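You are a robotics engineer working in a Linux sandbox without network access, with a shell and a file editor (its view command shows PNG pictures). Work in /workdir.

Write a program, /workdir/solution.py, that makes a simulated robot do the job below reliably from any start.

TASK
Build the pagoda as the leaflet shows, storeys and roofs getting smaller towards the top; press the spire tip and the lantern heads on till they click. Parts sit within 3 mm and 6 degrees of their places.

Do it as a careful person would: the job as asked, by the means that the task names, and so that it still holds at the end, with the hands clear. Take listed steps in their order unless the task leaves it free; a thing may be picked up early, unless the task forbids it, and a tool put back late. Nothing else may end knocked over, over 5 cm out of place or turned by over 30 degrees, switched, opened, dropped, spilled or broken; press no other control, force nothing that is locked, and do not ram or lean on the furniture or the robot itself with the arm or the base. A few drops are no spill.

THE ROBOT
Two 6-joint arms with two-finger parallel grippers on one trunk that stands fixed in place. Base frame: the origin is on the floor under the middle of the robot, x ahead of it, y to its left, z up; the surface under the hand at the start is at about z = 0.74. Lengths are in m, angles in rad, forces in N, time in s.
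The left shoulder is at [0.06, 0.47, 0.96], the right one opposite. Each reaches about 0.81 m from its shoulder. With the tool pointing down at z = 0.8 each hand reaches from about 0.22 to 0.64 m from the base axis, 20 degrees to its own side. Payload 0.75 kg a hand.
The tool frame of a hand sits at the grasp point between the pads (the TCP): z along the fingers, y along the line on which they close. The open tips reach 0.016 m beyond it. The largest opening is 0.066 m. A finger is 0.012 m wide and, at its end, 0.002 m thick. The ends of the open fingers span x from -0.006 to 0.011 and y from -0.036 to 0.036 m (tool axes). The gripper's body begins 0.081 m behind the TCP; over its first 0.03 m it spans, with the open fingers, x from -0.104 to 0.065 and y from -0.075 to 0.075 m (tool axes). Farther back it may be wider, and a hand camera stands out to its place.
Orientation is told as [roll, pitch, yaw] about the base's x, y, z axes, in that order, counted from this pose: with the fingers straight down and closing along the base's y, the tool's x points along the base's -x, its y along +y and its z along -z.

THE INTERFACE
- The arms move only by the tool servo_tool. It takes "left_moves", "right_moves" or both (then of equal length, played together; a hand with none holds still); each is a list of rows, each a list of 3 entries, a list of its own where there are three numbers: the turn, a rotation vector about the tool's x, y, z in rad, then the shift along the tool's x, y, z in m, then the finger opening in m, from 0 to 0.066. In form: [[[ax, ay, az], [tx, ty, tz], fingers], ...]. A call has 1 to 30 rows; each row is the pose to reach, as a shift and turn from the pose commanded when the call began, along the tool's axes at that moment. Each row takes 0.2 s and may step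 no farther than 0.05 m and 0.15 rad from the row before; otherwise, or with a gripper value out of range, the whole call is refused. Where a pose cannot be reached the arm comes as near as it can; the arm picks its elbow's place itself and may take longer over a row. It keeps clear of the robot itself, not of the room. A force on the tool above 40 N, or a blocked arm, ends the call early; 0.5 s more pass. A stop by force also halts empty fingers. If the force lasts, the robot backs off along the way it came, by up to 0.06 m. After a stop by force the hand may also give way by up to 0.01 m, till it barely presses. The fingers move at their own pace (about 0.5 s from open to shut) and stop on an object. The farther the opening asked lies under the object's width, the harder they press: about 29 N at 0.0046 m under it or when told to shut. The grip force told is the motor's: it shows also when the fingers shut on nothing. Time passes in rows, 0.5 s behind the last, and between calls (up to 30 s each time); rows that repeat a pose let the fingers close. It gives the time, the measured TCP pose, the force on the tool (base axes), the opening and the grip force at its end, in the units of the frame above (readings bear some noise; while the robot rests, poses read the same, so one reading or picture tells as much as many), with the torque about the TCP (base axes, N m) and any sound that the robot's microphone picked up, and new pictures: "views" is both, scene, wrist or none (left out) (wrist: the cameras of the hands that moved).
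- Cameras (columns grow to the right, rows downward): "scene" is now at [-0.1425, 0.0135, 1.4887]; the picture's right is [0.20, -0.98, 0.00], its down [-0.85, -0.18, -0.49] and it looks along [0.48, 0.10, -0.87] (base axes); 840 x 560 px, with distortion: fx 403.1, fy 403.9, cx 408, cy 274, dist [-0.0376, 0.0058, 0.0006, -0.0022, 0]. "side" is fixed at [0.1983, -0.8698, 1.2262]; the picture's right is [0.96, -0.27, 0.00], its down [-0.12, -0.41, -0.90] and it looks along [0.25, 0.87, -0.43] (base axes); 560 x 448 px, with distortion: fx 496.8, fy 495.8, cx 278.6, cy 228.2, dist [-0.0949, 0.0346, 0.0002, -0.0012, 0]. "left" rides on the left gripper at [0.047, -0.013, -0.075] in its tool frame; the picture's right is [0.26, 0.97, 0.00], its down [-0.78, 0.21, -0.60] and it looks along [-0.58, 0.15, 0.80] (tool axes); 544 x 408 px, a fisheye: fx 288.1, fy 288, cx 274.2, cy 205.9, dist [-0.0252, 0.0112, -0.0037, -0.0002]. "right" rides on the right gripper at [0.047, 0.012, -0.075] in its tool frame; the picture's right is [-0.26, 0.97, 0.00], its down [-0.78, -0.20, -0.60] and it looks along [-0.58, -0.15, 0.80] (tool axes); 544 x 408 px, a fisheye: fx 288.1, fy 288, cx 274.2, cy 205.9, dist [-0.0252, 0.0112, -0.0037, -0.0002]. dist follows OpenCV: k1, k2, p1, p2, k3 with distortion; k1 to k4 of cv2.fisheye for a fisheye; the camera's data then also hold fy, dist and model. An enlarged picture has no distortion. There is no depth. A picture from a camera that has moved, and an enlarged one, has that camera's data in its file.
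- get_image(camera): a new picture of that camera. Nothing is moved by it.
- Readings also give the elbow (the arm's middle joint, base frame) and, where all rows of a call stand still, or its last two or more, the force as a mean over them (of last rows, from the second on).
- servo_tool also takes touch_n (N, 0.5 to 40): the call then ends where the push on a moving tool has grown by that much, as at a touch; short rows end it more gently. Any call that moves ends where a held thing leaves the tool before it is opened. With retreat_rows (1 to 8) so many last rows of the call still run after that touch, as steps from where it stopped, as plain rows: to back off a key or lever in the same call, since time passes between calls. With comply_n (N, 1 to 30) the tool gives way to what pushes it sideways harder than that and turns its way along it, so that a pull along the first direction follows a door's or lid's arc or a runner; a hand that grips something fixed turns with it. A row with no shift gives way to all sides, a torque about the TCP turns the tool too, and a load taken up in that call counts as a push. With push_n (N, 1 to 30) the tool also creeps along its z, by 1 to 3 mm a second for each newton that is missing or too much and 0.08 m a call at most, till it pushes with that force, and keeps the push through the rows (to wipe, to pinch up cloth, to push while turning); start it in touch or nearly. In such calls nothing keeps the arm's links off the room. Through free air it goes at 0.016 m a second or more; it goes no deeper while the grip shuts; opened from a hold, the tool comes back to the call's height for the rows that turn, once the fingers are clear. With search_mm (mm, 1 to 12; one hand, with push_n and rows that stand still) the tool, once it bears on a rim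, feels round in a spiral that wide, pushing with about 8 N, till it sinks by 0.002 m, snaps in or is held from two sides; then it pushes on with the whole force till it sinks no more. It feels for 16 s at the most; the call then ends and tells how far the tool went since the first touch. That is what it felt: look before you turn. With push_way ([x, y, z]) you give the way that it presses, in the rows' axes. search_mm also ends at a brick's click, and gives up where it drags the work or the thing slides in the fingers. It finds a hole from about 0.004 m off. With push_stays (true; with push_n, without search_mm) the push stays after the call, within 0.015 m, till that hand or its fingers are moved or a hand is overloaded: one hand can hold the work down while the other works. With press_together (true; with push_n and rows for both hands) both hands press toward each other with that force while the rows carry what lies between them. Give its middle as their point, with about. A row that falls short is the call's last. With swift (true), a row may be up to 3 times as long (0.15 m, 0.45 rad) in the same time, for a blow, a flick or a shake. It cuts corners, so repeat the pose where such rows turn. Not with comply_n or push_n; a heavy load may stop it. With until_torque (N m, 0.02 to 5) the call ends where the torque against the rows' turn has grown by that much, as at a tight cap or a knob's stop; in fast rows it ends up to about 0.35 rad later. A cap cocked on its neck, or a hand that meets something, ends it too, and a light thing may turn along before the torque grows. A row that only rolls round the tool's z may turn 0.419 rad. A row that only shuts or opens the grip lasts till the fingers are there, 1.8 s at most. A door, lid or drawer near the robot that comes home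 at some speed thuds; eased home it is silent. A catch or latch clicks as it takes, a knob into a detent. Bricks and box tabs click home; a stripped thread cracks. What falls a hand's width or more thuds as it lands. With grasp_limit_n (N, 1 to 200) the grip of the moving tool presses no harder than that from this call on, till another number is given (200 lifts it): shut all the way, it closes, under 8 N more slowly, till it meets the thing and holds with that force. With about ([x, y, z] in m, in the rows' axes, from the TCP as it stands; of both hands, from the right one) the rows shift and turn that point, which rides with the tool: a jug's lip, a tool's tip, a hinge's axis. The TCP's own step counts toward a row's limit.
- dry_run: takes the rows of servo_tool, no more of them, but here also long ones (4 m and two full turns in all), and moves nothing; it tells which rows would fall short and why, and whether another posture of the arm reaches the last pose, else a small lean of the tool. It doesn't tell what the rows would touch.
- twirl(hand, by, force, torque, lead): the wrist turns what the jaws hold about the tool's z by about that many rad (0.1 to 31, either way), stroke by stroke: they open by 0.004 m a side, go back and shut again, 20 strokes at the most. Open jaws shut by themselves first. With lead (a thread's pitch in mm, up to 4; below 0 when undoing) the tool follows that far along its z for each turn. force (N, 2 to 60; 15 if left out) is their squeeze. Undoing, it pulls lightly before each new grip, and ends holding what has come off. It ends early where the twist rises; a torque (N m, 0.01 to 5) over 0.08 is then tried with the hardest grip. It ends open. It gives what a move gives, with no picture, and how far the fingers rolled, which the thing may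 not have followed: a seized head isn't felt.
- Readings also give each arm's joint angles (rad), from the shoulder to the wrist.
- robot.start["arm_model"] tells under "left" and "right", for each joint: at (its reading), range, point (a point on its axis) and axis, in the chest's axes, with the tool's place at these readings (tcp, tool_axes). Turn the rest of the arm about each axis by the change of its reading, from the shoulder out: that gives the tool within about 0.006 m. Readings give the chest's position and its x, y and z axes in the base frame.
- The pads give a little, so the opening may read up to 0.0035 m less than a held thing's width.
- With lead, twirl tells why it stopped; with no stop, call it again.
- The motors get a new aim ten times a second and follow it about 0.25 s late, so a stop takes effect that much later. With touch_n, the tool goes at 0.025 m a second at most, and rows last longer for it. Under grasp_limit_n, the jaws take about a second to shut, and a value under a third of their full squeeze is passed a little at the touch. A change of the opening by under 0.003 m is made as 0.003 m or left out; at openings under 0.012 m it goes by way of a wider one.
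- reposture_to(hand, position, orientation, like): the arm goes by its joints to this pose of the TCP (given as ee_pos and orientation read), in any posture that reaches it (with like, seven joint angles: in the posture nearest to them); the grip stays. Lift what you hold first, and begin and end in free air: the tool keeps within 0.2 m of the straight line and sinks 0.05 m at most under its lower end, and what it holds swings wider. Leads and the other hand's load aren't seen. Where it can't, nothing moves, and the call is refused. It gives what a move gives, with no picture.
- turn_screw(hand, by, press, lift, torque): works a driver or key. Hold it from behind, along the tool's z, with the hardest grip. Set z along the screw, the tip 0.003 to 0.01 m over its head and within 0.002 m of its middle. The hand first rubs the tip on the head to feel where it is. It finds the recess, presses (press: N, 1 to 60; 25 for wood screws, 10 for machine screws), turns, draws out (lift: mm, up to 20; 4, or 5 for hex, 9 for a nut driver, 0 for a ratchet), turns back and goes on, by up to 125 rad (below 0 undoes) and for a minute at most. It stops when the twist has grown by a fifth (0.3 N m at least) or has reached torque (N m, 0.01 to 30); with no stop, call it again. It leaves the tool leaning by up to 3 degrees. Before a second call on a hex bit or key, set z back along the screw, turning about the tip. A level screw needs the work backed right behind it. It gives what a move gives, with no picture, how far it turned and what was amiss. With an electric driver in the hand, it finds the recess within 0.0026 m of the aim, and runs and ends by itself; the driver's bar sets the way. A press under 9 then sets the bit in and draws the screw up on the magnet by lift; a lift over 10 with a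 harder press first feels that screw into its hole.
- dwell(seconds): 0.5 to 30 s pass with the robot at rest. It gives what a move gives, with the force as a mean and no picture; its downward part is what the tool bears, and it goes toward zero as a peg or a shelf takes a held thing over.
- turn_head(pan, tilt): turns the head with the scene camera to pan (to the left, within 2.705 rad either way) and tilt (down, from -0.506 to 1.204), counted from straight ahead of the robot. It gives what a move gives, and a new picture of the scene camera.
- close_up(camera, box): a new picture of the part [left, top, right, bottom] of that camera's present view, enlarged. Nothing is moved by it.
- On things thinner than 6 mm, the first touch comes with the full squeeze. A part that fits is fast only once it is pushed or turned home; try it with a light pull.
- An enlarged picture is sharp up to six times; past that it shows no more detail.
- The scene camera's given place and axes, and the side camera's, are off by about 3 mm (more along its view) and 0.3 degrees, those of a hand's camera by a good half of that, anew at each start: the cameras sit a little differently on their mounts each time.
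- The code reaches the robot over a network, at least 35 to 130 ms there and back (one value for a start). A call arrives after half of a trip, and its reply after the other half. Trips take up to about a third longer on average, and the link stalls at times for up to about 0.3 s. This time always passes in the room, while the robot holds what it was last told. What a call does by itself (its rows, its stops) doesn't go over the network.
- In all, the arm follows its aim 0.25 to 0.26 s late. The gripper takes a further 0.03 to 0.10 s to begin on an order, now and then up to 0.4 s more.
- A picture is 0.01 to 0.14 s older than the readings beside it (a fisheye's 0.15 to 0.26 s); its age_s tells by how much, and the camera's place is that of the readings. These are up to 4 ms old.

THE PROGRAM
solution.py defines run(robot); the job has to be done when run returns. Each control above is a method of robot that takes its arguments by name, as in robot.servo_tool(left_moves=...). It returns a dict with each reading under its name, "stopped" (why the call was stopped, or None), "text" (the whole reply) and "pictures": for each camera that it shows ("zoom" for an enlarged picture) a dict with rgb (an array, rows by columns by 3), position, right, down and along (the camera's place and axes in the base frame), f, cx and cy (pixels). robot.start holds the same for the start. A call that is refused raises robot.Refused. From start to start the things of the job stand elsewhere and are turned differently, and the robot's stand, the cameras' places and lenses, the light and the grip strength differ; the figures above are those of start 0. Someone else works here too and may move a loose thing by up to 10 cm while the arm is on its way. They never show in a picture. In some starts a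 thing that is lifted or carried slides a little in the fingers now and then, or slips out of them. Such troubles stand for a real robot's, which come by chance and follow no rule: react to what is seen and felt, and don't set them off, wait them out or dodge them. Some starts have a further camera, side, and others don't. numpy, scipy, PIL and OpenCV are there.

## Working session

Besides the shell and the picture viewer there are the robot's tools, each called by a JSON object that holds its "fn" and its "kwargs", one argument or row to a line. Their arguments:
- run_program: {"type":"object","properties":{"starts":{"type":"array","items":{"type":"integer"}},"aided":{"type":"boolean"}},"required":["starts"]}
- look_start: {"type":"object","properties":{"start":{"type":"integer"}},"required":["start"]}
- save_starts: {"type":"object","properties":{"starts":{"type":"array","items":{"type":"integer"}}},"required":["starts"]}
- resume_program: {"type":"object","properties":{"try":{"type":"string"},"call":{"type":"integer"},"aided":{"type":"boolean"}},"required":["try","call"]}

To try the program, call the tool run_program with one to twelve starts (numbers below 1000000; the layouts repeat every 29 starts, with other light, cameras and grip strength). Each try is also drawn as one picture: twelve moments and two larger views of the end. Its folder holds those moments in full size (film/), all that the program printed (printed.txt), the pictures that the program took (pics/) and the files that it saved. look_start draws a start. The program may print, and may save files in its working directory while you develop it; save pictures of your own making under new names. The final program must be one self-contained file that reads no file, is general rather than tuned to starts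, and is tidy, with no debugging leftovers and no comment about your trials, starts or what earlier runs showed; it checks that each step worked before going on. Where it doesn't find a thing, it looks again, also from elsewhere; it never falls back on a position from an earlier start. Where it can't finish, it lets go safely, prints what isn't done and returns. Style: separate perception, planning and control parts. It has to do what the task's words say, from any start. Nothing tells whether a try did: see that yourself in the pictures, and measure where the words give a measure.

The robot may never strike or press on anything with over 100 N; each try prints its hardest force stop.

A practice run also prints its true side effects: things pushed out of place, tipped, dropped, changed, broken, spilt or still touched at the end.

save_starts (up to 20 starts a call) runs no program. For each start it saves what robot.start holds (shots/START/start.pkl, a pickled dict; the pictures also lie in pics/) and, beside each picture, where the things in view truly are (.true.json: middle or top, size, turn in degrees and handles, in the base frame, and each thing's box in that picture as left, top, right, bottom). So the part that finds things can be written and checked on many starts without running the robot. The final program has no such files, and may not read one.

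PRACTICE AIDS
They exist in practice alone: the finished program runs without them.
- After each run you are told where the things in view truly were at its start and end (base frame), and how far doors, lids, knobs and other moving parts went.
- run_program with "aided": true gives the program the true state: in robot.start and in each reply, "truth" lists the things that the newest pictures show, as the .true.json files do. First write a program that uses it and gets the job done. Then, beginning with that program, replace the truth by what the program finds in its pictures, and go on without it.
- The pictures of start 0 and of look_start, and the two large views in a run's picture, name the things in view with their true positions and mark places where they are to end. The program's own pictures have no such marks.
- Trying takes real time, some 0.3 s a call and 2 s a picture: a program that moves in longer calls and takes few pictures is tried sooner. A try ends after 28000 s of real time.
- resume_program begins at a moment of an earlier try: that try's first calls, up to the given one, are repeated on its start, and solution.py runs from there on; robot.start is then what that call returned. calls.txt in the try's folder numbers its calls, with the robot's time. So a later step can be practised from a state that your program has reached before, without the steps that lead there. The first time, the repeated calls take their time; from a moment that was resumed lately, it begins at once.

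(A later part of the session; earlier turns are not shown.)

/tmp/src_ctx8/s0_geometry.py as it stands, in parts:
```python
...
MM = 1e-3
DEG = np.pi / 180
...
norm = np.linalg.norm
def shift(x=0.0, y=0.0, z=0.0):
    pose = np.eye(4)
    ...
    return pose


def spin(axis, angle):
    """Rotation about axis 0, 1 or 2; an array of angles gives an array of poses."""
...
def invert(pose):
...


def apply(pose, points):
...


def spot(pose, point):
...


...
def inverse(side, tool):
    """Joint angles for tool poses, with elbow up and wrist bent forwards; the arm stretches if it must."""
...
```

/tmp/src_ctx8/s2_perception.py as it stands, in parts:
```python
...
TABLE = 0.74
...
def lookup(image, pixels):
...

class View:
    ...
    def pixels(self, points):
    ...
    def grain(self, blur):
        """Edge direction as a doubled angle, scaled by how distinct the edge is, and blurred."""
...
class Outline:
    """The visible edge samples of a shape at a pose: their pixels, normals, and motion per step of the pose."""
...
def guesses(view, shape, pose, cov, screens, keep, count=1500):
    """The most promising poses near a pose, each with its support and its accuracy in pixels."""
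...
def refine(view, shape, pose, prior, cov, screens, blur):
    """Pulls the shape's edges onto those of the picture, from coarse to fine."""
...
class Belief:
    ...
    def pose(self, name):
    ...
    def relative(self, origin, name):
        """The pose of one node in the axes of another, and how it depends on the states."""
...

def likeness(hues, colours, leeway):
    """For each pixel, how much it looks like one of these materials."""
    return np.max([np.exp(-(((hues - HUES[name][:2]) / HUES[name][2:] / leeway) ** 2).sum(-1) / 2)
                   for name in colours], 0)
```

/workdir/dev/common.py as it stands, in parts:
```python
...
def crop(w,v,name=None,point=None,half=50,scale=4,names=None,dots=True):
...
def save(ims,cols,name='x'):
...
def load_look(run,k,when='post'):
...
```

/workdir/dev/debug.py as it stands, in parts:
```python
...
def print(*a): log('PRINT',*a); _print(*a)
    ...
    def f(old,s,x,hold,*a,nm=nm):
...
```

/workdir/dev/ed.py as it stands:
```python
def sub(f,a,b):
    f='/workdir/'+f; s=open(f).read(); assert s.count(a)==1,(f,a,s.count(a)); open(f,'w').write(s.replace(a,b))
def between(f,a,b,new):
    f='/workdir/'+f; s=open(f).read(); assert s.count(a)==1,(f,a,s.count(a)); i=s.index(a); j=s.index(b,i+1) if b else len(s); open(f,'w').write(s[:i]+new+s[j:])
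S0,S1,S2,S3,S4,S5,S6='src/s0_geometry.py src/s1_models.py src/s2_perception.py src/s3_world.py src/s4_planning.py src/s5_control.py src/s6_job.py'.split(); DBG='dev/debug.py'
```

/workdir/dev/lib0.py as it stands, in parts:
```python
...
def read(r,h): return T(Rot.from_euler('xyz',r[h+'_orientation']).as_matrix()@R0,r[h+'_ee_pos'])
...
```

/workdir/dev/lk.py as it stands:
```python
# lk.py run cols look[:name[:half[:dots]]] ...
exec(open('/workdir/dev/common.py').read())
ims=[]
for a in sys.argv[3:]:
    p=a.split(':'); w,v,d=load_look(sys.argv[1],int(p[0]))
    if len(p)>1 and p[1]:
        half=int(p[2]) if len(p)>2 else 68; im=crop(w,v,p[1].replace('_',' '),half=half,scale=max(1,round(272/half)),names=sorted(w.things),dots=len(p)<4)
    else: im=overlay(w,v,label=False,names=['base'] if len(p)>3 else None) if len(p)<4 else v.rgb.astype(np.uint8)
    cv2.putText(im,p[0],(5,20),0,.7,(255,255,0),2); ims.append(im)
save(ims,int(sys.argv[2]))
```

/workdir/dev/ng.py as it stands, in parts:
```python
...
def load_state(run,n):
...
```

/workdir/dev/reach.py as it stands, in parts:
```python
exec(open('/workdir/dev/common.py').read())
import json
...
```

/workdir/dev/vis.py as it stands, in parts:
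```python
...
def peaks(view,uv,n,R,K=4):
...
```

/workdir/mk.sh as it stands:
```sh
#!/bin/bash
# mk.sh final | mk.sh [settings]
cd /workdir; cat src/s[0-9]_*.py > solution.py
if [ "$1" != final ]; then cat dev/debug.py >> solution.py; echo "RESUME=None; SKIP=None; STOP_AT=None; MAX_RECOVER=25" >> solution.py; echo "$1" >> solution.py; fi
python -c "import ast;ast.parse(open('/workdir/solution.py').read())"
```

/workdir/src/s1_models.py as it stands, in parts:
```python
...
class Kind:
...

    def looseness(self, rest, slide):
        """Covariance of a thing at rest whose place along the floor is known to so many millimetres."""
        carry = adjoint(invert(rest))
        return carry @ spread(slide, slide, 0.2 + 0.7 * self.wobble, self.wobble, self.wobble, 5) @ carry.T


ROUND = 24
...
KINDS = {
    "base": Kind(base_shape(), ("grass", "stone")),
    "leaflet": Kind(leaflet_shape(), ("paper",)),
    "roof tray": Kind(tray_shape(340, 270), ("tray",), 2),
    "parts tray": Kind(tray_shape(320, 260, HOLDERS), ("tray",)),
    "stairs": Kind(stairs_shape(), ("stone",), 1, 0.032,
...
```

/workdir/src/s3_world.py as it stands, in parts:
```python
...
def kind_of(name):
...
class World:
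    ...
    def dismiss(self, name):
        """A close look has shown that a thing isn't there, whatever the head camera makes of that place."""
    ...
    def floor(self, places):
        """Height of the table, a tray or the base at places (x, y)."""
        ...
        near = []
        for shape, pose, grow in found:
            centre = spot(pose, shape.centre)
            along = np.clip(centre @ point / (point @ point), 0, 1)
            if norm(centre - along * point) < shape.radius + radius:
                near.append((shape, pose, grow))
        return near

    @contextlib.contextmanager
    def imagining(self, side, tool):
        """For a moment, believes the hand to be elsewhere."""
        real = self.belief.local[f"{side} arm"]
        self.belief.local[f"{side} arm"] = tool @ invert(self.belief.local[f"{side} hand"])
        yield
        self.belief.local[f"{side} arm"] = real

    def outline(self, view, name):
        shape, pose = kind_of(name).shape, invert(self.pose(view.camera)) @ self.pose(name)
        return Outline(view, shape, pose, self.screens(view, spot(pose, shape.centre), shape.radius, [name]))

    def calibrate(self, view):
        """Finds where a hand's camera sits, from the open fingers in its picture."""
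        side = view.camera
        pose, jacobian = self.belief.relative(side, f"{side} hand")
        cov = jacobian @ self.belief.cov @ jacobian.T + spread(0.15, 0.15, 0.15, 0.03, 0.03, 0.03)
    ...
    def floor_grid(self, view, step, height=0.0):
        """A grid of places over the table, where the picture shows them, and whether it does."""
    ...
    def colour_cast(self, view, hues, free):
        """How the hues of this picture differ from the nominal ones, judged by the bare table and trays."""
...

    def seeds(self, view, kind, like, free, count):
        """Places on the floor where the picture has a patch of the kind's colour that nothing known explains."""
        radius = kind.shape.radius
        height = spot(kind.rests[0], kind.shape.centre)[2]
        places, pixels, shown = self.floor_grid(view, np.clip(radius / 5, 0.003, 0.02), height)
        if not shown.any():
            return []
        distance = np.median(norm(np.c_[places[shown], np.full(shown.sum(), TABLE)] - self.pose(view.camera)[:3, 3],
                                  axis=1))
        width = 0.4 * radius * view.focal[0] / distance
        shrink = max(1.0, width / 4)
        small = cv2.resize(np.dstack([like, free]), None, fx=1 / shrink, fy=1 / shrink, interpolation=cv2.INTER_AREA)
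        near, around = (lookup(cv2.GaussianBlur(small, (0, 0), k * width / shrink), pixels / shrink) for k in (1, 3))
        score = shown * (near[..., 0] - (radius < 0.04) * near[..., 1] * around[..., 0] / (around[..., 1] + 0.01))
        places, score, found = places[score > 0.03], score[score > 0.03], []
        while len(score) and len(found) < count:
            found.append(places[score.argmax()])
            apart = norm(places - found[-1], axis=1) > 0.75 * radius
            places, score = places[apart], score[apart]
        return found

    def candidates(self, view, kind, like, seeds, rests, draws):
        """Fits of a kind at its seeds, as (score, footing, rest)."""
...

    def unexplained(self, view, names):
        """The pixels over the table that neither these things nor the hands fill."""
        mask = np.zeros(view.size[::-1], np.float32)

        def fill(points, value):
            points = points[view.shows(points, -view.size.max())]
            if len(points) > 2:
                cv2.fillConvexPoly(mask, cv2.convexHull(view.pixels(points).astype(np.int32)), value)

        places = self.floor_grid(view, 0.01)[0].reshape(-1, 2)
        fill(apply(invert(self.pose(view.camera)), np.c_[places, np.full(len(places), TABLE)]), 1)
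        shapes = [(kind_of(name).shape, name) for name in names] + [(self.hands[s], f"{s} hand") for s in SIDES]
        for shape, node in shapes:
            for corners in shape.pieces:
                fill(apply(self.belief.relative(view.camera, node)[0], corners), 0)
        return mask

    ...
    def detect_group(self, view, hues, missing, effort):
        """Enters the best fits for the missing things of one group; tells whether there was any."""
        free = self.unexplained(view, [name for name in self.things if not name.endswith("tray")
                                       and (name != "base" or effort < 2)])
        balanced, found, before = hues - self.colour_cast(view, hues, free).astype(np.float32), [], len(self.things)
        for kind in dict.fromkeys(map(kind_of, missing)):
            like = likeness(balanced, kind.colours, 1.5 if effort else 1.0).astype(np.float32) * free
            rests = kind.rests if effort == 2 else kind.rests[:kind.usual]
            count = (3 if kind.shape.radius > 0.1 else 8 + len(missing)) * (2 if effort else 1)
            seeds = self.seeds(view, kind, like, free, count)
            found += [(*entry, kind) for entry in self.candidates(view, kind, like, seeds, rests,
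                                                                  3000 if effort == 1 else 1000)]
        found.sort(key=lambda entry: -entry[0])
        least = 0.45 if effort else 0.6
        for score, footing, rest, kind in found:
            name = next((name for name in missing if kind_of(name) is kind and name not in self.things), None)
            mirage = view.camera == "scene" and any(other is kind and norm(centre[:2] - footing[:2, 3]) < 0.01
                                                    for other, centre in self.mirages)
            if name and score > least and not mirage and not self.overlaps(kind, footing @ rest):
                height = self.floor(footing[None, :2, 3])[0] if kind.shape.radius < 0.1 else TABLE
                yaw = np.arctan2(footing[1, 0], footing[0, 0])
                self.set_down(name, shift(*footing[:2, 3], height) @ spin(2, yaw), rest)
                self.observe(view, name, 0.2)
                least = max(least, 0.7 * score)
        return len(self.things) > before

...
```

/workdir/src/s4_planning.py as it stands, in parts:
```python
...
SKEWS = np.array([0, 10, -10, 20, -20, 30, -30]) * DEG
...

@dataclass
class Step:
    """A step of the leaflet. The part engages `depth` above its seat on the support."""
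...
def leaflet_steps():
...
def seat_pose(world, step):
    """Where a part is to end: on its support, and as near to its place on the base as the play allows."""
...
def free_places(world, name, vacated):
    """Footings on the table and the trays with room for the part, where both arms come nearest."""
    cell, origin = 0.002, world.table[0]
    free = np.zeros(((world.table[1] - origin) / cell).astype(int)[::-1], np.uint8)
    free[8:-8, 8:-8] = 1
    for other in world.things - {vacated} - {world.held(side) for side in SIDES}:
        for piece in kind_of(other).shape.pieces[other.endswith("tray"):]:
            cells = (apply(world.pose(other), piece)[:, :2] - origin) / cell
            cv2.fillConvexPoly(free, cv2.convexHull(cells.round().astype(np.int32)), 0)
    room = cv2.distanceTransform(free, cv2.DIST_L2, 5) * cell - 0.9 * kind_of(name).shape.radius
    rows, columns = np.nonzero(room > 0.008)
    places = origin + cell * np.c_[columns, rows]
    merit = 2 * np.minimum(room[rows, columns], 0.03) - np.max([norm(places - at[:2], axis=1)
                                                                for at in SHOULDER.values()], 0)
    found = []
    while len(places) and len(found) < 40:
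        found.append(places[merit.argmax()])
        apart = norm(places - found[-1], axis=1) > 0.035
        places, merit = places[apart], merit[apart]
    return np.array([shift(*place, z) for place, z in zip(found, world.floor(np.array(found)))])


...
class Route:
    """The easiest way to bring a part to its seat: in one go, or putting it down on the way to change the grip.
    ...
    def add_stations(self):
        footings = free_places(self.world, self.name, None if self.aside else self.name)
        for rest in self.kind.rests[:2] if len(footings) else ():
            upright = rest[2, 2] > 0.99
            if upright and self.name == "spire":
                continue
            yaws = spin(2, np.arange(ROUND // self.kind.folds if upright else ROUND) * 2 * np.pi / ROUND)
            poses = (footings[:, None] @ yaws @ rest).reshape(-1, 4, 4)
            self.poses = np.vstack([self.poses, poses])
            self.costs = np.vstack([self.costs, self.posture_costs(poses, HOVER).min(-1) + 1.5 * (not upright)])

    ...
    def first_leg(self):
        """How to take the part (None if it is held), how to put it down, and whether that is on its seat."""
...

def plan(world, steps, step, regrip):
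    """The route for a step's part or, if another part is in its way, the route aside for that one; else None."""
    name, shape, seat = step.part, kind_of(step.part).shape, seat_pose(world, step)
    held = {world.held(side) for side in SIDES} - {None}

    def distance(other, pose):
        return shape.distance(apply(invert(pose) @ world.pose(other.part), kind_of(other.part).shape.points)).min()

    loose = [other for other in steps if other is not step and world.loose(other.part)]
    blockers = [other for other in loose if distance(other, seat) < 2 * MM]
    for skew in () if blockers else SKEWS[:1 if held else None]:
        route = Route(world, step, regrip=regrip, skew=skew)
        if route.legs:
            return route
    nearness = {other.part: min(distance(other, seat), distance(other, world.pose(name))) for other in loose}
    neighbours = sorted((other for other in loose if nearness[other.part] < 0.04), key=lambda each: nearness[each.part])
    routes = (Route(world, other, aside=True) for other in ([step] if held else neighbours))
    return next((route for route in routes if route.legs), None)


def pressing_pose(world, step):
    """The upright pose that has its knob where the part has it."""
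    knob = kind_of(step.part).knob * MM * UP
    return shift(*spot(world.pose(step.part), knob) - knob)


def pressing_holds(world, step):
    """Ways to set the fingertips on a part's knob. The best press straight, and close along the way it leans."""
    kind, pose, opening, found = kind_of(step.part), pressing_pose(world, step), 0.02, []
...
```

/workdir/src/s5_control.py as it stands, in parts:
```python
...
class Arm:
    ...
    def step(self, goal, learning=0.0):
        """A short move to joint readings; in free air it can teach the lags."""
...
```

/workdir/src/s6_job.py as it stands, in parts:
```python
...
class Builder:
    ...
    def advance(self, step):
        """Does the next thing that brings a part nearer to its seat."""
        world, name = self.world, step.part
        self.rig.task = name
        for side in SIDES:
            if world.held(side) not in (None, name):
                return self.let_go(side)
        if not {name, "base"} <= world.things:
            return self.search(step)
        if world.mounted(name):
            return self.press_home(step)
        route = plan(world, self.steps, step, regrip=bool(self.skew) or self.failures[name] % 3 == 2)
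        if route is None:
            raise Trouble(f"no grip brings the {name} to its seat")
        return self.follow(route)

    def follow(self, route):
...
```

View /workdir/runs/029_start17/film.png

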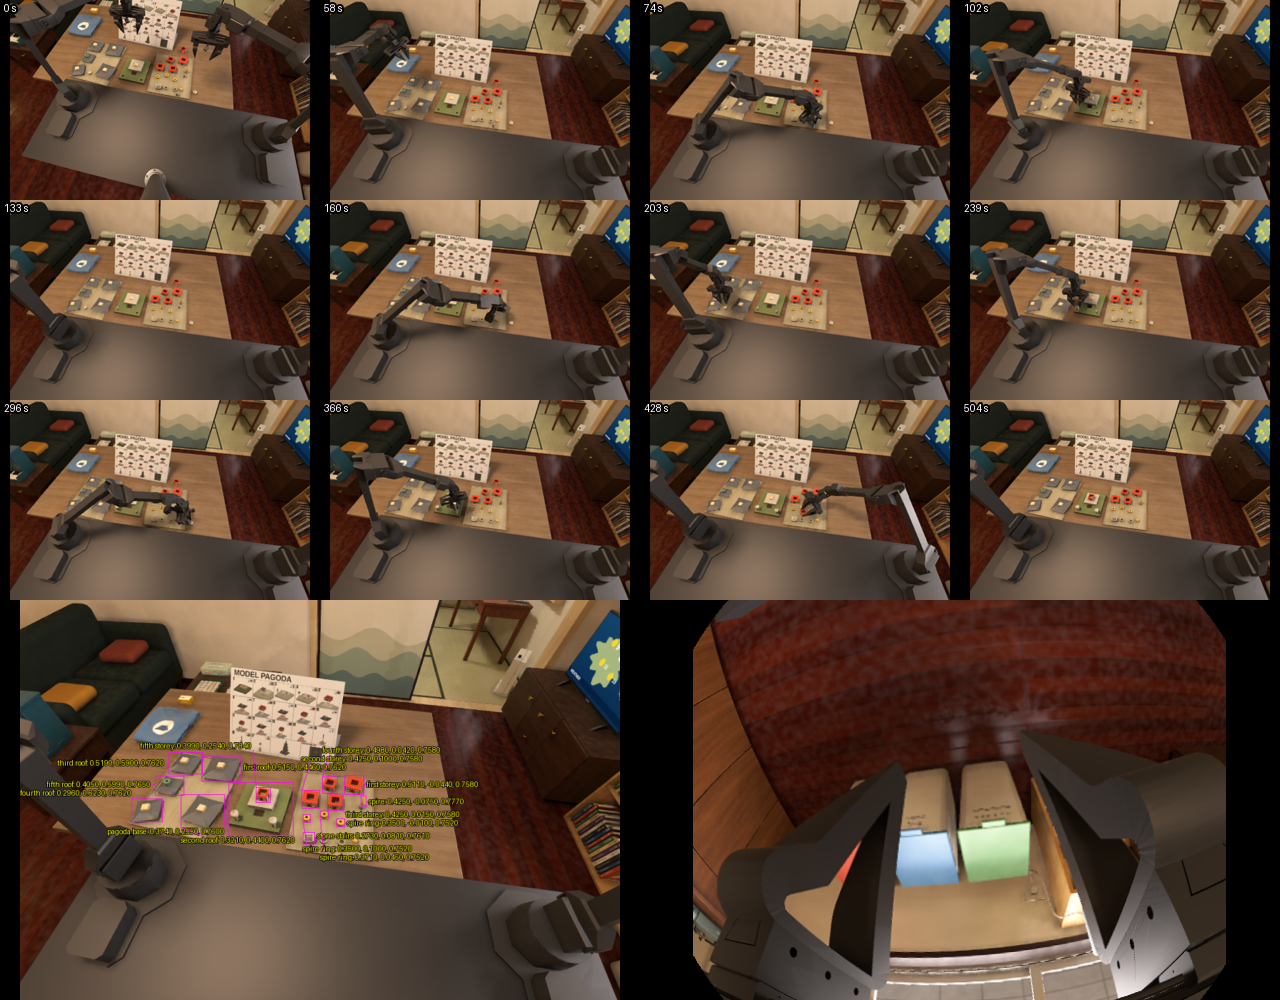

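```bash
cd /workdir; grep "scene f" runs/029_start17/log.txt | cut -c1-120; cat > dev/d1.py <<'E'
exec(open('/workdir/dev/common.py').read())
run,k,name=sys.argv[1],int(sys.argv[2]),sys.argv[3].replace('_',' '); pt=eval(sys.argv[4])
w,v,d=load_look(run,k); w.things.discard(name)
hues=v.hues(); free=w.unexplained(v,[n for n in w.things if not n.endswith('tray')]); bal=hues-w.colour_cast(v,hues,free).astype(np.float32); kind=kind_of(name)
for effort in (0,1,2):
    like=likeness(bal,kind.colours,1.5 if effort else 1).astype(np.float32)*free
    seeds=w.seeds(v,kind,like,free,9*(2 if effort else 1)); print('seed rank',[i for i,s in enumerate(seeds) if norm(s-pt[:2])<.015],len(seeds))
    c=w.candidates(v,kind,like,seeds,kind.rests if effort==2 else kind.rests[:kind.usual],3000 if effort==1 else 1000)
    c.sort(key=lambda e:-e[0]); print([(round(float(s),2),f[:2,3].round(3).tolist(),round(r[2,2])) for s,f,r in c[:6]])
    print('  true',[(round(float(s),2)) for s,f,r in c if norm(f[:2,3]-pt[:2])<.012])
vv=copy.copy(v) if 0 else v
ims=[crop(w,v,point=pt,half=60,scale=5,dots=False)]
v.rgb=np.dstack([like]*3)*255; ims.append(crop(w,v,point=pt,half=60,scale=5,dots=False)); save(ims,2)
E
python dev/d1.py 029_start17 10 post_2 "np.array([.39,-.07,.76])"
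```

```text
[  13    33]   look1 scene f1558 0.1s x1: base 0.88/354/1.6/s3, leaflet 0.94/59/4.0/s10  
[  58   279]   look9 scene f1571 0.7s x1: parts tray 0.89/486/0.1/s1, base 0.86/347/0.7/s1, roof tray 0.90/195/0.5/s1, r
[  66   295]   look10 scene f1571 0.7s x1: parts tray 0.89/486/0.1/s0, base 0.86/347/0.7/s1, roof tray 0.90/195/0.4/s0, 
[  74   313]   look11 scene f1571 0.7s x1: parts tray 0.89/486/0.3/s1, base 0.86/347/0.7/s1, roof tray 0.90/194/0.4/s0, 
[  82   327]   look12 scene f1571 0.6s x1: parts tray 0.89/486/0.1/s0, base 0.86/347/0.6/s1, roof tray 0.90/195/0.2/s0, 
[  82   328]   look13 scene f1571 0.6s x1: parts tray 0.89/486/0.1/s0, base 0.86/347/0.6/s0, roof tray 0.90/199/0.2/s0, 
[ 319   821]   look52 scene f1576 0.5s x1: parts tray 0.91/414/0.2/s0, base 0.88/217/0.3/s0, head 1 0.78/124/2.9/s1, hea
[ 347   868]   look58 scene f1574 0.7s x1: parts tray 0.90/486/0.2/s0, base 0.89/279/0.3/s0, roof tray 0.90/198/0.1/s0, 
seed rank [8] 9
[(0.8, [0.389, -0.069], 1), (0.77, [0.389, -0.069], 1), (0.39, [0.505, -0.08], 1), (0.22, [0.411, -0.082], 1), (0.22, [0.51, -0.078], 1), (0.17, [0.424, -0.084], 1)]
  true [0.8, 0.77]
seed rank [] 18
[(0.39, [0.505, -0.08], 1), (0.28, [0.505, -0.078], 1), (0.23, [0.51, -0.078], 1), (0.21, [0.51, -0.078], 1), (0.19, [0.512, 0.139], 1), (0.18, [0.244, 0.141], 1)]
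  true []
seed rank [] 18
[(0.53, [0.545, 0.379], 0), (0.46, [0.542, 0.379], 0), (0.46, [0.542, 0.379], 0), (0.45, [0.52, 0.379], 0), (0.43, [0.516, -0.079], 0), (0.43, [0.516, -0.079], 0)]
  true []
```

View /workdir/pics/x.png

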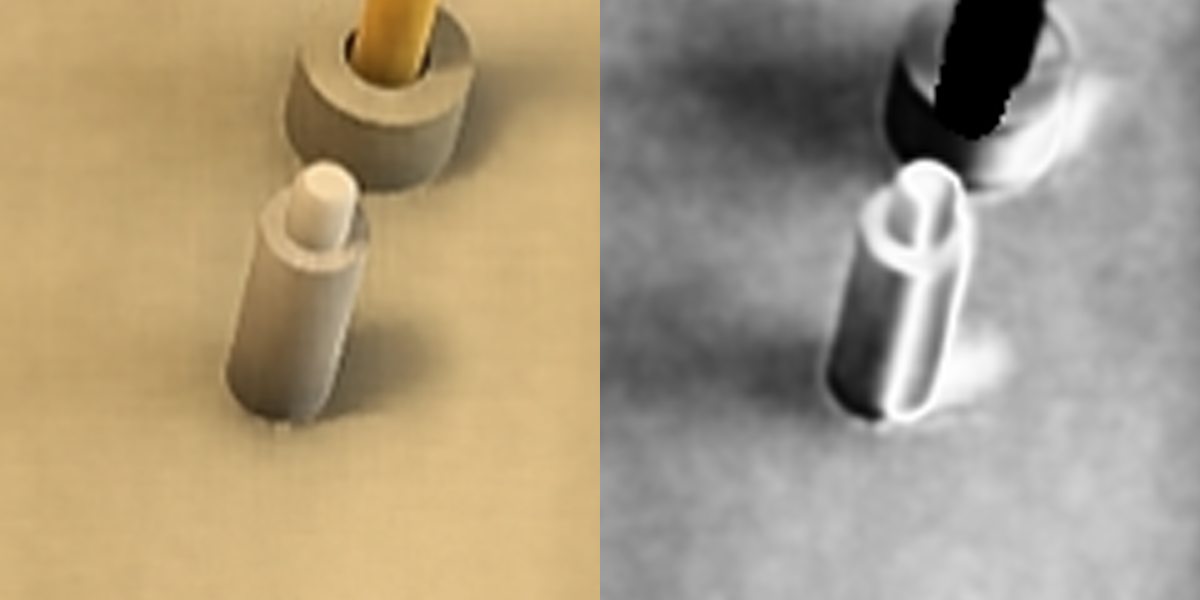

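```bash
cd /workdir; cat > dev/d2.py <<'E'
__name__='x'
exec(open('/workdir/dev/ng.py').read())
import re
for run in sorted(glob.glob('/workdir/runs/029_*')+glob.glob('/workdir/runs/023_*')):
    run=run.split('/')[-1]
    n=min(int(re.findall(r'state(\d+)',f)[0]) for f in glob.glob(f'/workdir/runs/{run}/state*.pkl'))
    w=load_state(run,n); _,v,d=load_look(run,1); hues=v.hues(); out=[]
    for name in ('post 1','post 2','head 1','head 2','stairs','tip','ring 1','spire'):
        if name not in w.things: out.append(name+' --'); continue
        kind=kind_of(name); pt=spot(w.pose(name),kind.shape.centre); w.things.discard(name)
        free=w.unexplained(v,[n for n in w.things if not n.endswith('tray')]); bal=hues-w.colour_cast(v,hues,free).astype(np.float32)
        r=[]
        strict=free.copy()
        for t in ('roof tray','parts tray'):
            for c in kind_of(t).shape.pieces[1:] if t in w.things else ():
                cv2.fillConvexPoly(strict,cv2.convexHull(v.pixels(apply(w.belief.relative('scene',t)[0],c)).astype(np.int32)),0)
        strict=cv2.erode(strict,np.ones((9,9),np.uint8))
        for like,fr in ((likeness(bal,kind.colours,1).astype(np.float32)*free,free),(norm(v.grain(0),axis=2)*strict,strict)):
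            seeds=w.seeds(v,kind,like,fr,40); k=[i for i,s in enumerate(seeds) if norm(s-pt[:2])<.008]
            r.append(str(k[0]) if k else '-')
        out.append(name[:2]+' '+'/'.join(r)); w.things.add(name)
    print(run,' | '.join(out),flush=True)
E
python dev/d2.py
```

```text
023_start1 po -/0 | po 1/0 | he 0/- | he 0/- | st 0/0 | ti 0/38 | ri 1/- | sp 0/-
023_start12 po -/- | po 0/0 | he 0/- | he 0/- | st 0/0 | ti 0/6 | ri 0/- | sp 2/-
023_start24 po 1/- | po 1/0 | he 0/- | he 6/- | st 0/0 | ti 0/29 | ri 0/- | sp 2/-
023_start3 po -/3 | po 3/7 | he 0/- | he 0/- | st 0/- | ti 0/0 | ri 0/- | sp 1/29
023_start5 po 0/1 | po -/14 | he 0/- | he 0/- | st -/- | ti 0/0 | ri 0/- | sp 1/-
023_start8 po 2/- | po 0/12 | he 1/- | he 3/- | st 0/0 | ti 4/0 | ri 6/- | sp 2/-
029_start14 po 0/- | po 22/20 | he 0/- | he 0/- | st 0/- | ti 0/23 | ri 0/- | sp 1/-
029_start17 po 3/18 | po -/- | he 0/- | he 1/- | st 0/1 | ti 0/2 | ri 1/- | sp 2/-
029_start18 po -/3 | po 2/- | he 0/- | he 0/- | st 0/- | ti 0/0 | ri 0/- | sp 1/-
029_start2 po -/7 | po 19/- | he 0/- | he 0/- | st 0/- | ti 0/8 | ri 0/- | sp 1/-
029_start22 po -/- | po 0/1 | he 0/- | he 0/- | st 0/- | ti 0/- | ri 0/- | sp 2/-
029_start25 po 0/0 | po 1/23 | he 0/- | he 0/- | st 0/0 | ti 0/0 | ri 0/- | sp 2/-
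029_start27 po 17/1 | po -/- | he 0/- | he 0/- | st 0/- | ti 0/0 | ri 0/- | sp -/-
029_start5 po 0/0 | po -/13 | he 0/- | he 0/- | st -/- | ti 0/0 | ri 0/- | sp 0/-
```

```bash
cd /workdir; python - <<'E'
exec(open('/workdir/dev/ed.py').read())
between(S3,"    def seeds(self, view, kind, like, free, count):","    def unexplained(",'''    def colour_seeds(self, view, kind, like, free, count):
        """Places on the floor where the picture has a patch of the kind's colour that nothing known explains."""
        radius = kind.shape.radius
        height = spot(kind.rests[0], kind.shape.centre)[2]
        places, pixels, shown = self.floor_grid(view, np.clip(radius / 5, 0.003, 0.02), height)
        if not shown.any():
            return []
        distance = np.median(norm(np.c_[places[shown], np.full(shown.sum(), TABLE)] - self.pose(view.camera)[:3, 3],
                                  axis=1))
        width = 0.4 * radius * view.focal[0] / distance
        shrink = max(1.0, width / 4)
        small = cv2.resize(np.dstack([like, free]), None, fx=1 / shrink, fy=1 / shrink, interpolation=cv2.INTER_AREA)
        near, around = (lookup(cv2.GaussianBlur(small, (0, 0), k * width / shrink), pixels / shrink) for k in (1, 3))
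        score = shown * (near[..., 0] - (radius < 0.04) * near[..., 1] * around[..., 0] / (around[..., 1] + 0.01))
        return peaks(places[score > 0.03], score[score > 0.03], 0.75 * radius, count)

    def edge_seeds(self, view, kind, rests, free, count):
        """Places on the floor where the picture has unexplained edges like those the kind would have there."""
        to_camera = invert(self.pose(view.camera))
        places, pixels, shown = self.floor_grid(view, 0.002, spot(kind.rests[0], kind.shape.centre)[2])
        busy = cv2.GaussianBlur(norm(view.grain(0), axis=2) * free, (0, 0), 8) * free
        shown &= lookup(busy, pixels) > 0.08
        places, pixels = places[shown], pixels[shown]
        blocks, scores = (places // 0.04) @ [1, 1000], np.zeros(len(places))
        for block in np.unique(blocks):
            members = np.nonzero(blocks == block)[0]
            middle = members[len(members) // 2]
            footing = to_camera @ shift(*places[middle], self.floor(places[None, middle])[0])
            for attitude in np.vstack([kind.headings(rest) @ rest for rest in rests]):
                outline = Outline(view, kind.shape, footing @ attitude, [])
                if len(outline) >= 10:
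                    moved = outline.pixels + (pixels[members] - pixels[middle])[:, None]
                    support = outline.support(view, moved, 1.2 * MM * outline.scale.mean()) * lookup(free, moved)
                    scores[members] = np.maximum(scores[members], support.mean(1))
        return peaks(places[scores > 0.05], scores[scores > 0.05], 0.75 * kind.shape.radius, count)

    def candidates(self, view, kind, like, seeds, rests, draws):
        """Fits of a kind at its seeds, as (score, footing, rest)."""
        shape, to_camera, found = kind.shape, invert(self.pose(view.camera)), []
        core = shape.centre + 0.7 * (shape.outline(np.array([1.0, 0, 0]))[0] - shape.centre)
        for place in seeds:
            footing = shift(*place, self.floor(place[None])[0] if shape.radius < 0.1 else TABLE)
            screens = self.screens(view, spot(to_camera @ footing, shape.centre), 1.5 * shape.radius)
            tries = []
            for rest in rests:
                cov = kind.looseness(rest, 0.24 * shape.radius / MM)
                for yaw in kind.headings(rest)[:1 if kind is KINDS["leaflet"] else None]:
                    tries += [(score, pose, blur, rest, cov) for score, pose, blur in
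                              guesses(view, shape, to_camera @ footing @ yaw @ rest, cov, screens, 2, draws)]
            for _, pose, blur, rest, cov in sorted(tries, key=lambda entry: -entry[0])[:5]:
                match = refine(view, shape, pose, pose, cov, screens, blur)
                if match and match.visible > 0.4:
                    colour = lookup(like, view.pixels(apply(match.pose, core))[None]).mean()
                    score = match.support * min(1.0, 0.3 + 2 * colour) * min(1.0, 0.4 + match.visible)
                    found.append((score, invert(to_camera) @ match.pose @ invert(rest), rest))
        return found

''')
sub(S3,"            seeds = self.seeds(view, kind, like, free, count)\n","""            seeds = self.colour_seeds(view, kind, like, free, count)
            if kind.shape.radius < 0.03 and (effort or kind is KINDS["post"]):
                seeds += self.edge_seeds(view, kind, rests, free, count // 2)
""")
sub(S1,'''    def looseness(self, rest, slide):''','''    def headings(self, rest):
        """The turns about the upright, in even steps, that make a difference to a thing in this rest."""
        return spin(2, np.arange(ROUND // self.folds if abs(rest[2, 2]) > 0.99 else ROUND) * 2 * np.pi / ROUND)

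    def looseness(self, rest, slide):''')
sub(S2,'''def likeness(hues''','''def peaks(places, scores, spacing, count):
    """The best places, no two of them nearer than a spacing."""
    found = []
    while len(scores) and len(found) < count:
        found.append(places[scores.argmax()])
        apart = norm(places - found[-1], axis=1) > spacing
        places, scores = places[apart], scores[apart]
    return found


def likeness(hues''')
between(S4,"    found = []\n    while len(places) and len(found) < 40:","@dataclass\nclass Hold",'''    found = np.array(peaks(places, merit, 0.035, 40)).reshape(-1, 2)
    return np.array([shift(*place, z) for place, z in zip(found, world.floor(found))])


''')
sub(S4,'''            yaws = spin(2, np.arange(ROUND // self.kind.folds if upright else ROUND) * 2 * np.pi / ROUND)
            poses = (footings[:, None] @ yaws @ rest).reshape(-1, 4, 4)''','''            poses = (footings[:, None] @ self.kind.headings(rest) @ rest).reshape(-1, 4, 4)''')
s=open('/workdir/dev/d2.py').read()
i=s.index("        strict=free.copy()"); j=s.index("        out.append(name[:2]")
s=s[:i]+'''        t=time.time(); seeds=w.edge_seeds(v,kind,kind.rests[:kind.usual],free,20); k=[i for i,s in enumerate(seeds) if norm(s-pt[:2])<.005]
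        r=[str(k[0]) if k else '-','%.1f'%(time.time()-t)]
'''+s[j:]
open('/workdir/dev/d2.py','w').write(s.replace("'head 2',","").replace(",'spire'",""))
E
python dev/d2.py
```

```text
023_start1 po 0/1.3 | po 0/1.1 | he 0/1.5 | st 2/20.6 | ti 0/19.7 | ri 0/1.2
023_start12 po 0/1.2 | po 0/1.1 | he -/1.5 | st 0/21.0 | ti 1/20.5 | ri 0/1.2
023_start24 po 0/1.2 | po 0/1.1 | he 0/1.4 | st 0/20.2 | ti 1/19.6 | ri 0/1.2
023_start3 po 0/1.2 | po 0/1.1 | he 0/1.5 | st 2/21.1 | ti 1/20.0 | ri 0/1.3
023_start5 po 0/1.2 | po 0/1.1 | he 0/1.5 | st 0/21.1 | ti 4/21.3 | ri 0/1.2
023_start8 po 0/1.1 | po 0/1.1 | he 0/1.4 | st 0/20.4 | ti 7/19.4 | ri 0/1.2
029_start14 po 0/1.2 | po 0/1.1 | he 0/1.5 | st 0/20.2 | ti 0/20.8 | ri 0/1.3
029_start17 po 0/1.3 | po -/1.1 | he 0/1.5 | st 3/20.5 | ti 0/19.1 | ri 0/1.2
029_start18 po 0/1.2 | po 0/1.2 | he 0/1.5 | st 0/18.8 | ti 1/16.9 | ri 0/1.0
029_start2 po 0/1.0 | po 0/0.9 | he 0/1.3 | st 2/17.0 | ti 1/16.7 | ri 0/1.0
029_start22 po 0/1.0 | po 0/1.0 | he 0/1.3 | st 0/17.7 | ti 6/17.8 | ri 0/1.0
029_start25 po 0/1.0 | po 0/1.0 | he 0/1.3 | st 0/17.2 | ti 3/17.0 | ri 0/1.1
029_start27 po 0/1.1 | po 0/1.0 | he 0/1.3 | st 0/18.3 | ti 2/17.3 | ri 0/1.0
Still running in the background as job /tmp/bash_jobs.1000/55e488fd8c90 (pid 7699).
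```

```bash
cd /workdir; kill -- -$(cat /tmp/bash_jobs.1000/55e488fd8c90/pid); python - <<'E'
exec(open('/workdir/dev/ed.py').read())
sub(S3,"        blocks, scores = (places // 0.04) @ [1, 1000], np.zeros(len(places))","        blocks, scores = places // (0.13 * (self.pose(view.camera)[2, 3] - TABLE)) @ [1, 1000], np.zeros(len(places))")
sub(S3,"            middle = members[len(members) // 2]\n","            middle = members[norm(places[members] - places[members].mean(0), axis=1).argmin()]\n")
between(S4,"def plan(world, steps, step, regrip):","def pressing_pose",'''def plan(world, steps, step, regrip):
    """The route for a step's part or, if another part is in its way, the route aside for that one; else None."""
    name, shape, seat = step.part, kind_of(step.part).shape, seat_pose(world, step)

    def distance(other, pose):
        return shape.distance(apply(invert(pose) @ world.pose(other.part), kind_of(other.part).shape.points)).min()

    def nearness(other):
        return min(distance(other, seat), distance(other, world.pose(name)))

    def first_route(wanted, **options):
        routes = (Route(world, wanted, skew=skew, **options) for skew in SKEWS[:None if world.loose(wanted.part) else 1])
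        return next((route for route in routes if route.legs), None)

    loose = sorted((other for other in steps if other is not step and world.loose(other.part)), key=nearness)
    near = [other for other in loose if nearness(other) < 0.12]
    for count in range(len(near) + 1):
        if all(distance(other, seat) > 2 * MM for other in near[count:]):
            with world.without(other.part for other in near[:count]):
                route = first_route(step, regrip=regrip)
            if route and count:
                return first_route(near[count - 1] if world.loose(name) else step, aside=True)
            if route:
                return route
    return None


''')
sub(S3,'''    def outline(self, view, name):''','''    @contextlib.contextmanager
    def without(self, names):
        """For a moment, believes these things to be gone."""
        real = self.things
        self.things = real - set(names)
        yield
        self.things = real

    def outline(self, view, name):''')
sub(S6,'''        if route is None:
            raise''','''        if route is None:
            if world.loose(name):
                world.dismiss(name)
            raise''')
E
cat > dev/ng3.py <<'E'
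__name__='x'
exec(open('/workdir/dev/ng.py').read())
steps=leaflet_steps()
for run,n,name in (('029_start25',306,'storey 5'),('029_start17',48,'post 2'),('023_start8',343,'storey 1')):
    w=load_state(run,n); step=[s for s in steps if s.part==name][0]; t=time.time()
    if n==306: step.support='base'; step.seat=shift(0,.025,.03)
    r=plan(w,steps,step,False)
    if r is None: print(run,'none',time.time()-t); continue
    take,put,last=r.first_leg(); T=take.pose@take.grip
    print(run,r.name,r.aside,r.skew/DEG,r.cost,r.legs,take.side,take.opening,inverse(take.side,T),put.pose[:3,3],time.time()-t)
E
python dev/ng3.py; sed -i "s/for run in sorted(glob.glob('\/workdir\/runs\/029_\*')+glob.glob('\/workdir\/runs\/023_\*')):/for run in sorted(glob.glob('\/workdir\/runs\/023_*'))[:4]:/" dev/d2.py; python dev/d2.py;  python dev/lk.py 023_start12 2 2:head_1:40 3:head_1:40; grep -m3 -n "head 1" runs/023_start12/log.txt | cut -c1-200
```

```text
029_start25 storey 1 True 0.0 5.122853338718414 [(1, np.int64(219), np.int64(1), np.int64(12))] right 0.066 [ 0.68   0.967  1.02  -0.199  0.959 -2.366] [ 0.423 -0.34   0.74 ] 4.6629486083984375
029_start17 none 15.551767349243164
023_start8 storey 1 False 0.0 12.902441263198853 [(1, np.int64(9), np.int64(1), np.int64(13)), (np.int64(9), np.int64(0), np.int64(0), np.int64(11))] right 0.066 [0.574 1.14  0.766 0.3   0.774 2.554] [0.287 0.096 0.746] 0.7334189414978027
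023_start1 po 0/1.1 | po 0/0.8 | he 0/1.1 | st 2/16.8 | ti 0/15.5 | ri 0/1.0
023_start12 po 0/1.0 | po 0/0.9 | he -/1.2 | st 0/18.1 | ti 1/16.9 | ri 0/1.1
023_start24 po 0/0.9 | po 0/0.9 | he 0/1.1 | st 0/16.7 | ti 0/15.3 | ri 0/1.0
023_start3 po 0/1.0 | po 0/0.9 | he 0/1.1 | st 1/17.1 | ti 1/15.6 | ri 0/1.0
55:[ 146   304] PICK head 1 left [275. 484. 763.] lean0 o36 q[ 0.07  0.18  2.61 -0.    0.35  1.58]
56:[ 148   311]   look28 left f288 2.5s x4: head 1 0.78/98/7.5/s12, roof 2 0.74/53/1.5/s5, base 0.62/162/0.6/s0, roof tray 0.79/34/1.5/s1, post 1 0.51/77/0.4/s0, roof 5 0.88/23/3.7/s5, stairs NO, part
57:[ 150   315]   look29 left f288 1.6s x4: head 1 0.70/97/2.2/s5, roof 2 0.73/75/0.3/s1, base 0.59/150/0.2/s0, roof tray 0.84/33/0.1/s1, post 1 0.52/77/0.2/s1, roof 5 0.96/20/0.2/s0, stairs NO, partsbash: kill: (-7699) - No such process
```

```bash
cd /workdir; python - <<'E'
exec(open('/workdir/dev/ed.py').read())
sub(S3,'''        shown &= lookup(busy, pixels) > 0.08
        places, pixels = places[shown], pixels[shown]
''','''        busy = lookup(busy, pixels)[shown]
        busiest = np.argsort(-busy)[:min(20000, len(busy) // 4)]
        places, pixels = places[shown][busiest], pixels[shown][busiest]
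''')
E
sed -i "s/glob.glob('\/workdir\/runs\/023_\*'))\[:4\]:/glob.glob('\/workdir\/runs\/02[39]_*')):/; s/'stairs','tip',//" dev/d2.py; python dev/d2.py
```

```text
023_start1 po 0/0.4 | po 0/0.3 | he 0/0.3 | ri 0/0.3
023_start12 po 0/0.3 | po 0/0.3 | he 6/0.3 | ri 0/0.3
023_start24 po 0/0.3 | po 0/0.3 | he 5/0.3 | ri 0/0.3
023_start3 po 0/0.3 | po 0/0.3 | he 0/0.3 | ri 0/0.3
023_start5 po 0/0.3 | po 0/0.3 | he 0/0.3 | ri 0/0.3
023_start8 po 0/0.3 | po 0/0.3 | he -/0.3 | ri 0/0.3
029_start14 po 0/0.3 | po 0/0.3 | he 7/0.3 | ri 0/0.3
029_start17 po 0/0.3 | po -/0.3 | he 10/0.3 | ri 0/0.3
029_start18 po 0/0.3 | po 0/0.3 | he 0/0.3 | ri 0/0.3
029_start2 po 0/0.3 | po 0/0.3 | he 4/0.3 | ri 0/0.3
029_start22 po 0/0.3 | po 0/0.3 | he 5/0.3 | ri 0/0.3
029_start25 po 0/0.3 | po 0/0.3 | he 2/0.3 | ri 0/0.3
029_start27 po 0/0.3 | po 0/0.3 | he 0/0.3 | ri 0/0.3
029_start5 po 0/0.3 | po 0/0.3 | he 0/0.3 | ri 0/0.3
```

```bash
cd /workdir; python - <<'E'
exec(open('/workdir/dev/ed.py').read())
between(S3,"        to_camera = invert(self.pose(view.camera))\n        places, pixels, shown = self.floor_grid(view, 0.002","        for block in np.unique",'''        to_camera, height = invert(self.pose(view.camera)), self.pose(view.camera)[2, 3] - TABLE
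        places, pixels, shown = self.floor_grid(view, 0.002, spot(kind.rests[0], kind.shape.centre)[2])
        width = 1 + int(0.8 * kind.shape.radius * view.focal[0] / height)
        busy = lookup(cv2.blur(norm(view.grain(0), axis=2) * free, (width, width)) * free, pixels)[shown]
        busiest = np.argsort(-busy)[:min(30000, len(busy) // 3)]
        places, pixels = places[shown][busiest], pixels[shown][busiest]
        blocks, scores = places // (0.13 * height) @ [1, 1000], np.zeros(len(places))
''')
E
python dev/d2.py; ./mk.sh ""
```

```text
023_start1 po 0/0.4 | po 0/0.3 | he 0/0.3 | ri 0/0.3
023_start12 po 0/0.3 | po 0/0.3 | he 6/0.3 | ri 0/0.3
023_start24 po 0/0.3 | po 0/0.3 | he 10/0.4 | ri 0/0.3
023_start3 po 0/0.3 | po 0/0.3 | he 0/0.4 | ri 0/0.3
023_start5 po 0/0.3 | po 0/0.3 | he 0/0.3 | ri 0/0.3
023_start8 po 0/0.3 | po 0/0.3 | he -/0.3 | ri 0/0.3
029_start14 po 0/0.3 | po 0/0.3 | he 4/0.3 | ri 0/0.3
029_start17 po 0/0.3 | po -/0.3 | he 0/0.4 | ri 0/0.3
029_start18 po 0/0.3 | po 0/0.3 | he 0/0.3 | ri 0/0.3
029_start2 po 0/0.4 | po 0/0.3 | he 0/0.4 | ri 0/0.3
029_start22 po 0/0.4 | po 0/0.3 | he 5/0.4 | ri 0/0.3
029_start25 po 0/0.4 | po 0/0.3 | he 0/0.4 | ri 0/0.3
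029_start27 po 0/0.4 | po 0/0.3 | he 0/0.3 | ri 0/0.3
029_start5 po 0/0.3 | po 0/0.3 | he 0/0.3 | ri 0/0.3
```

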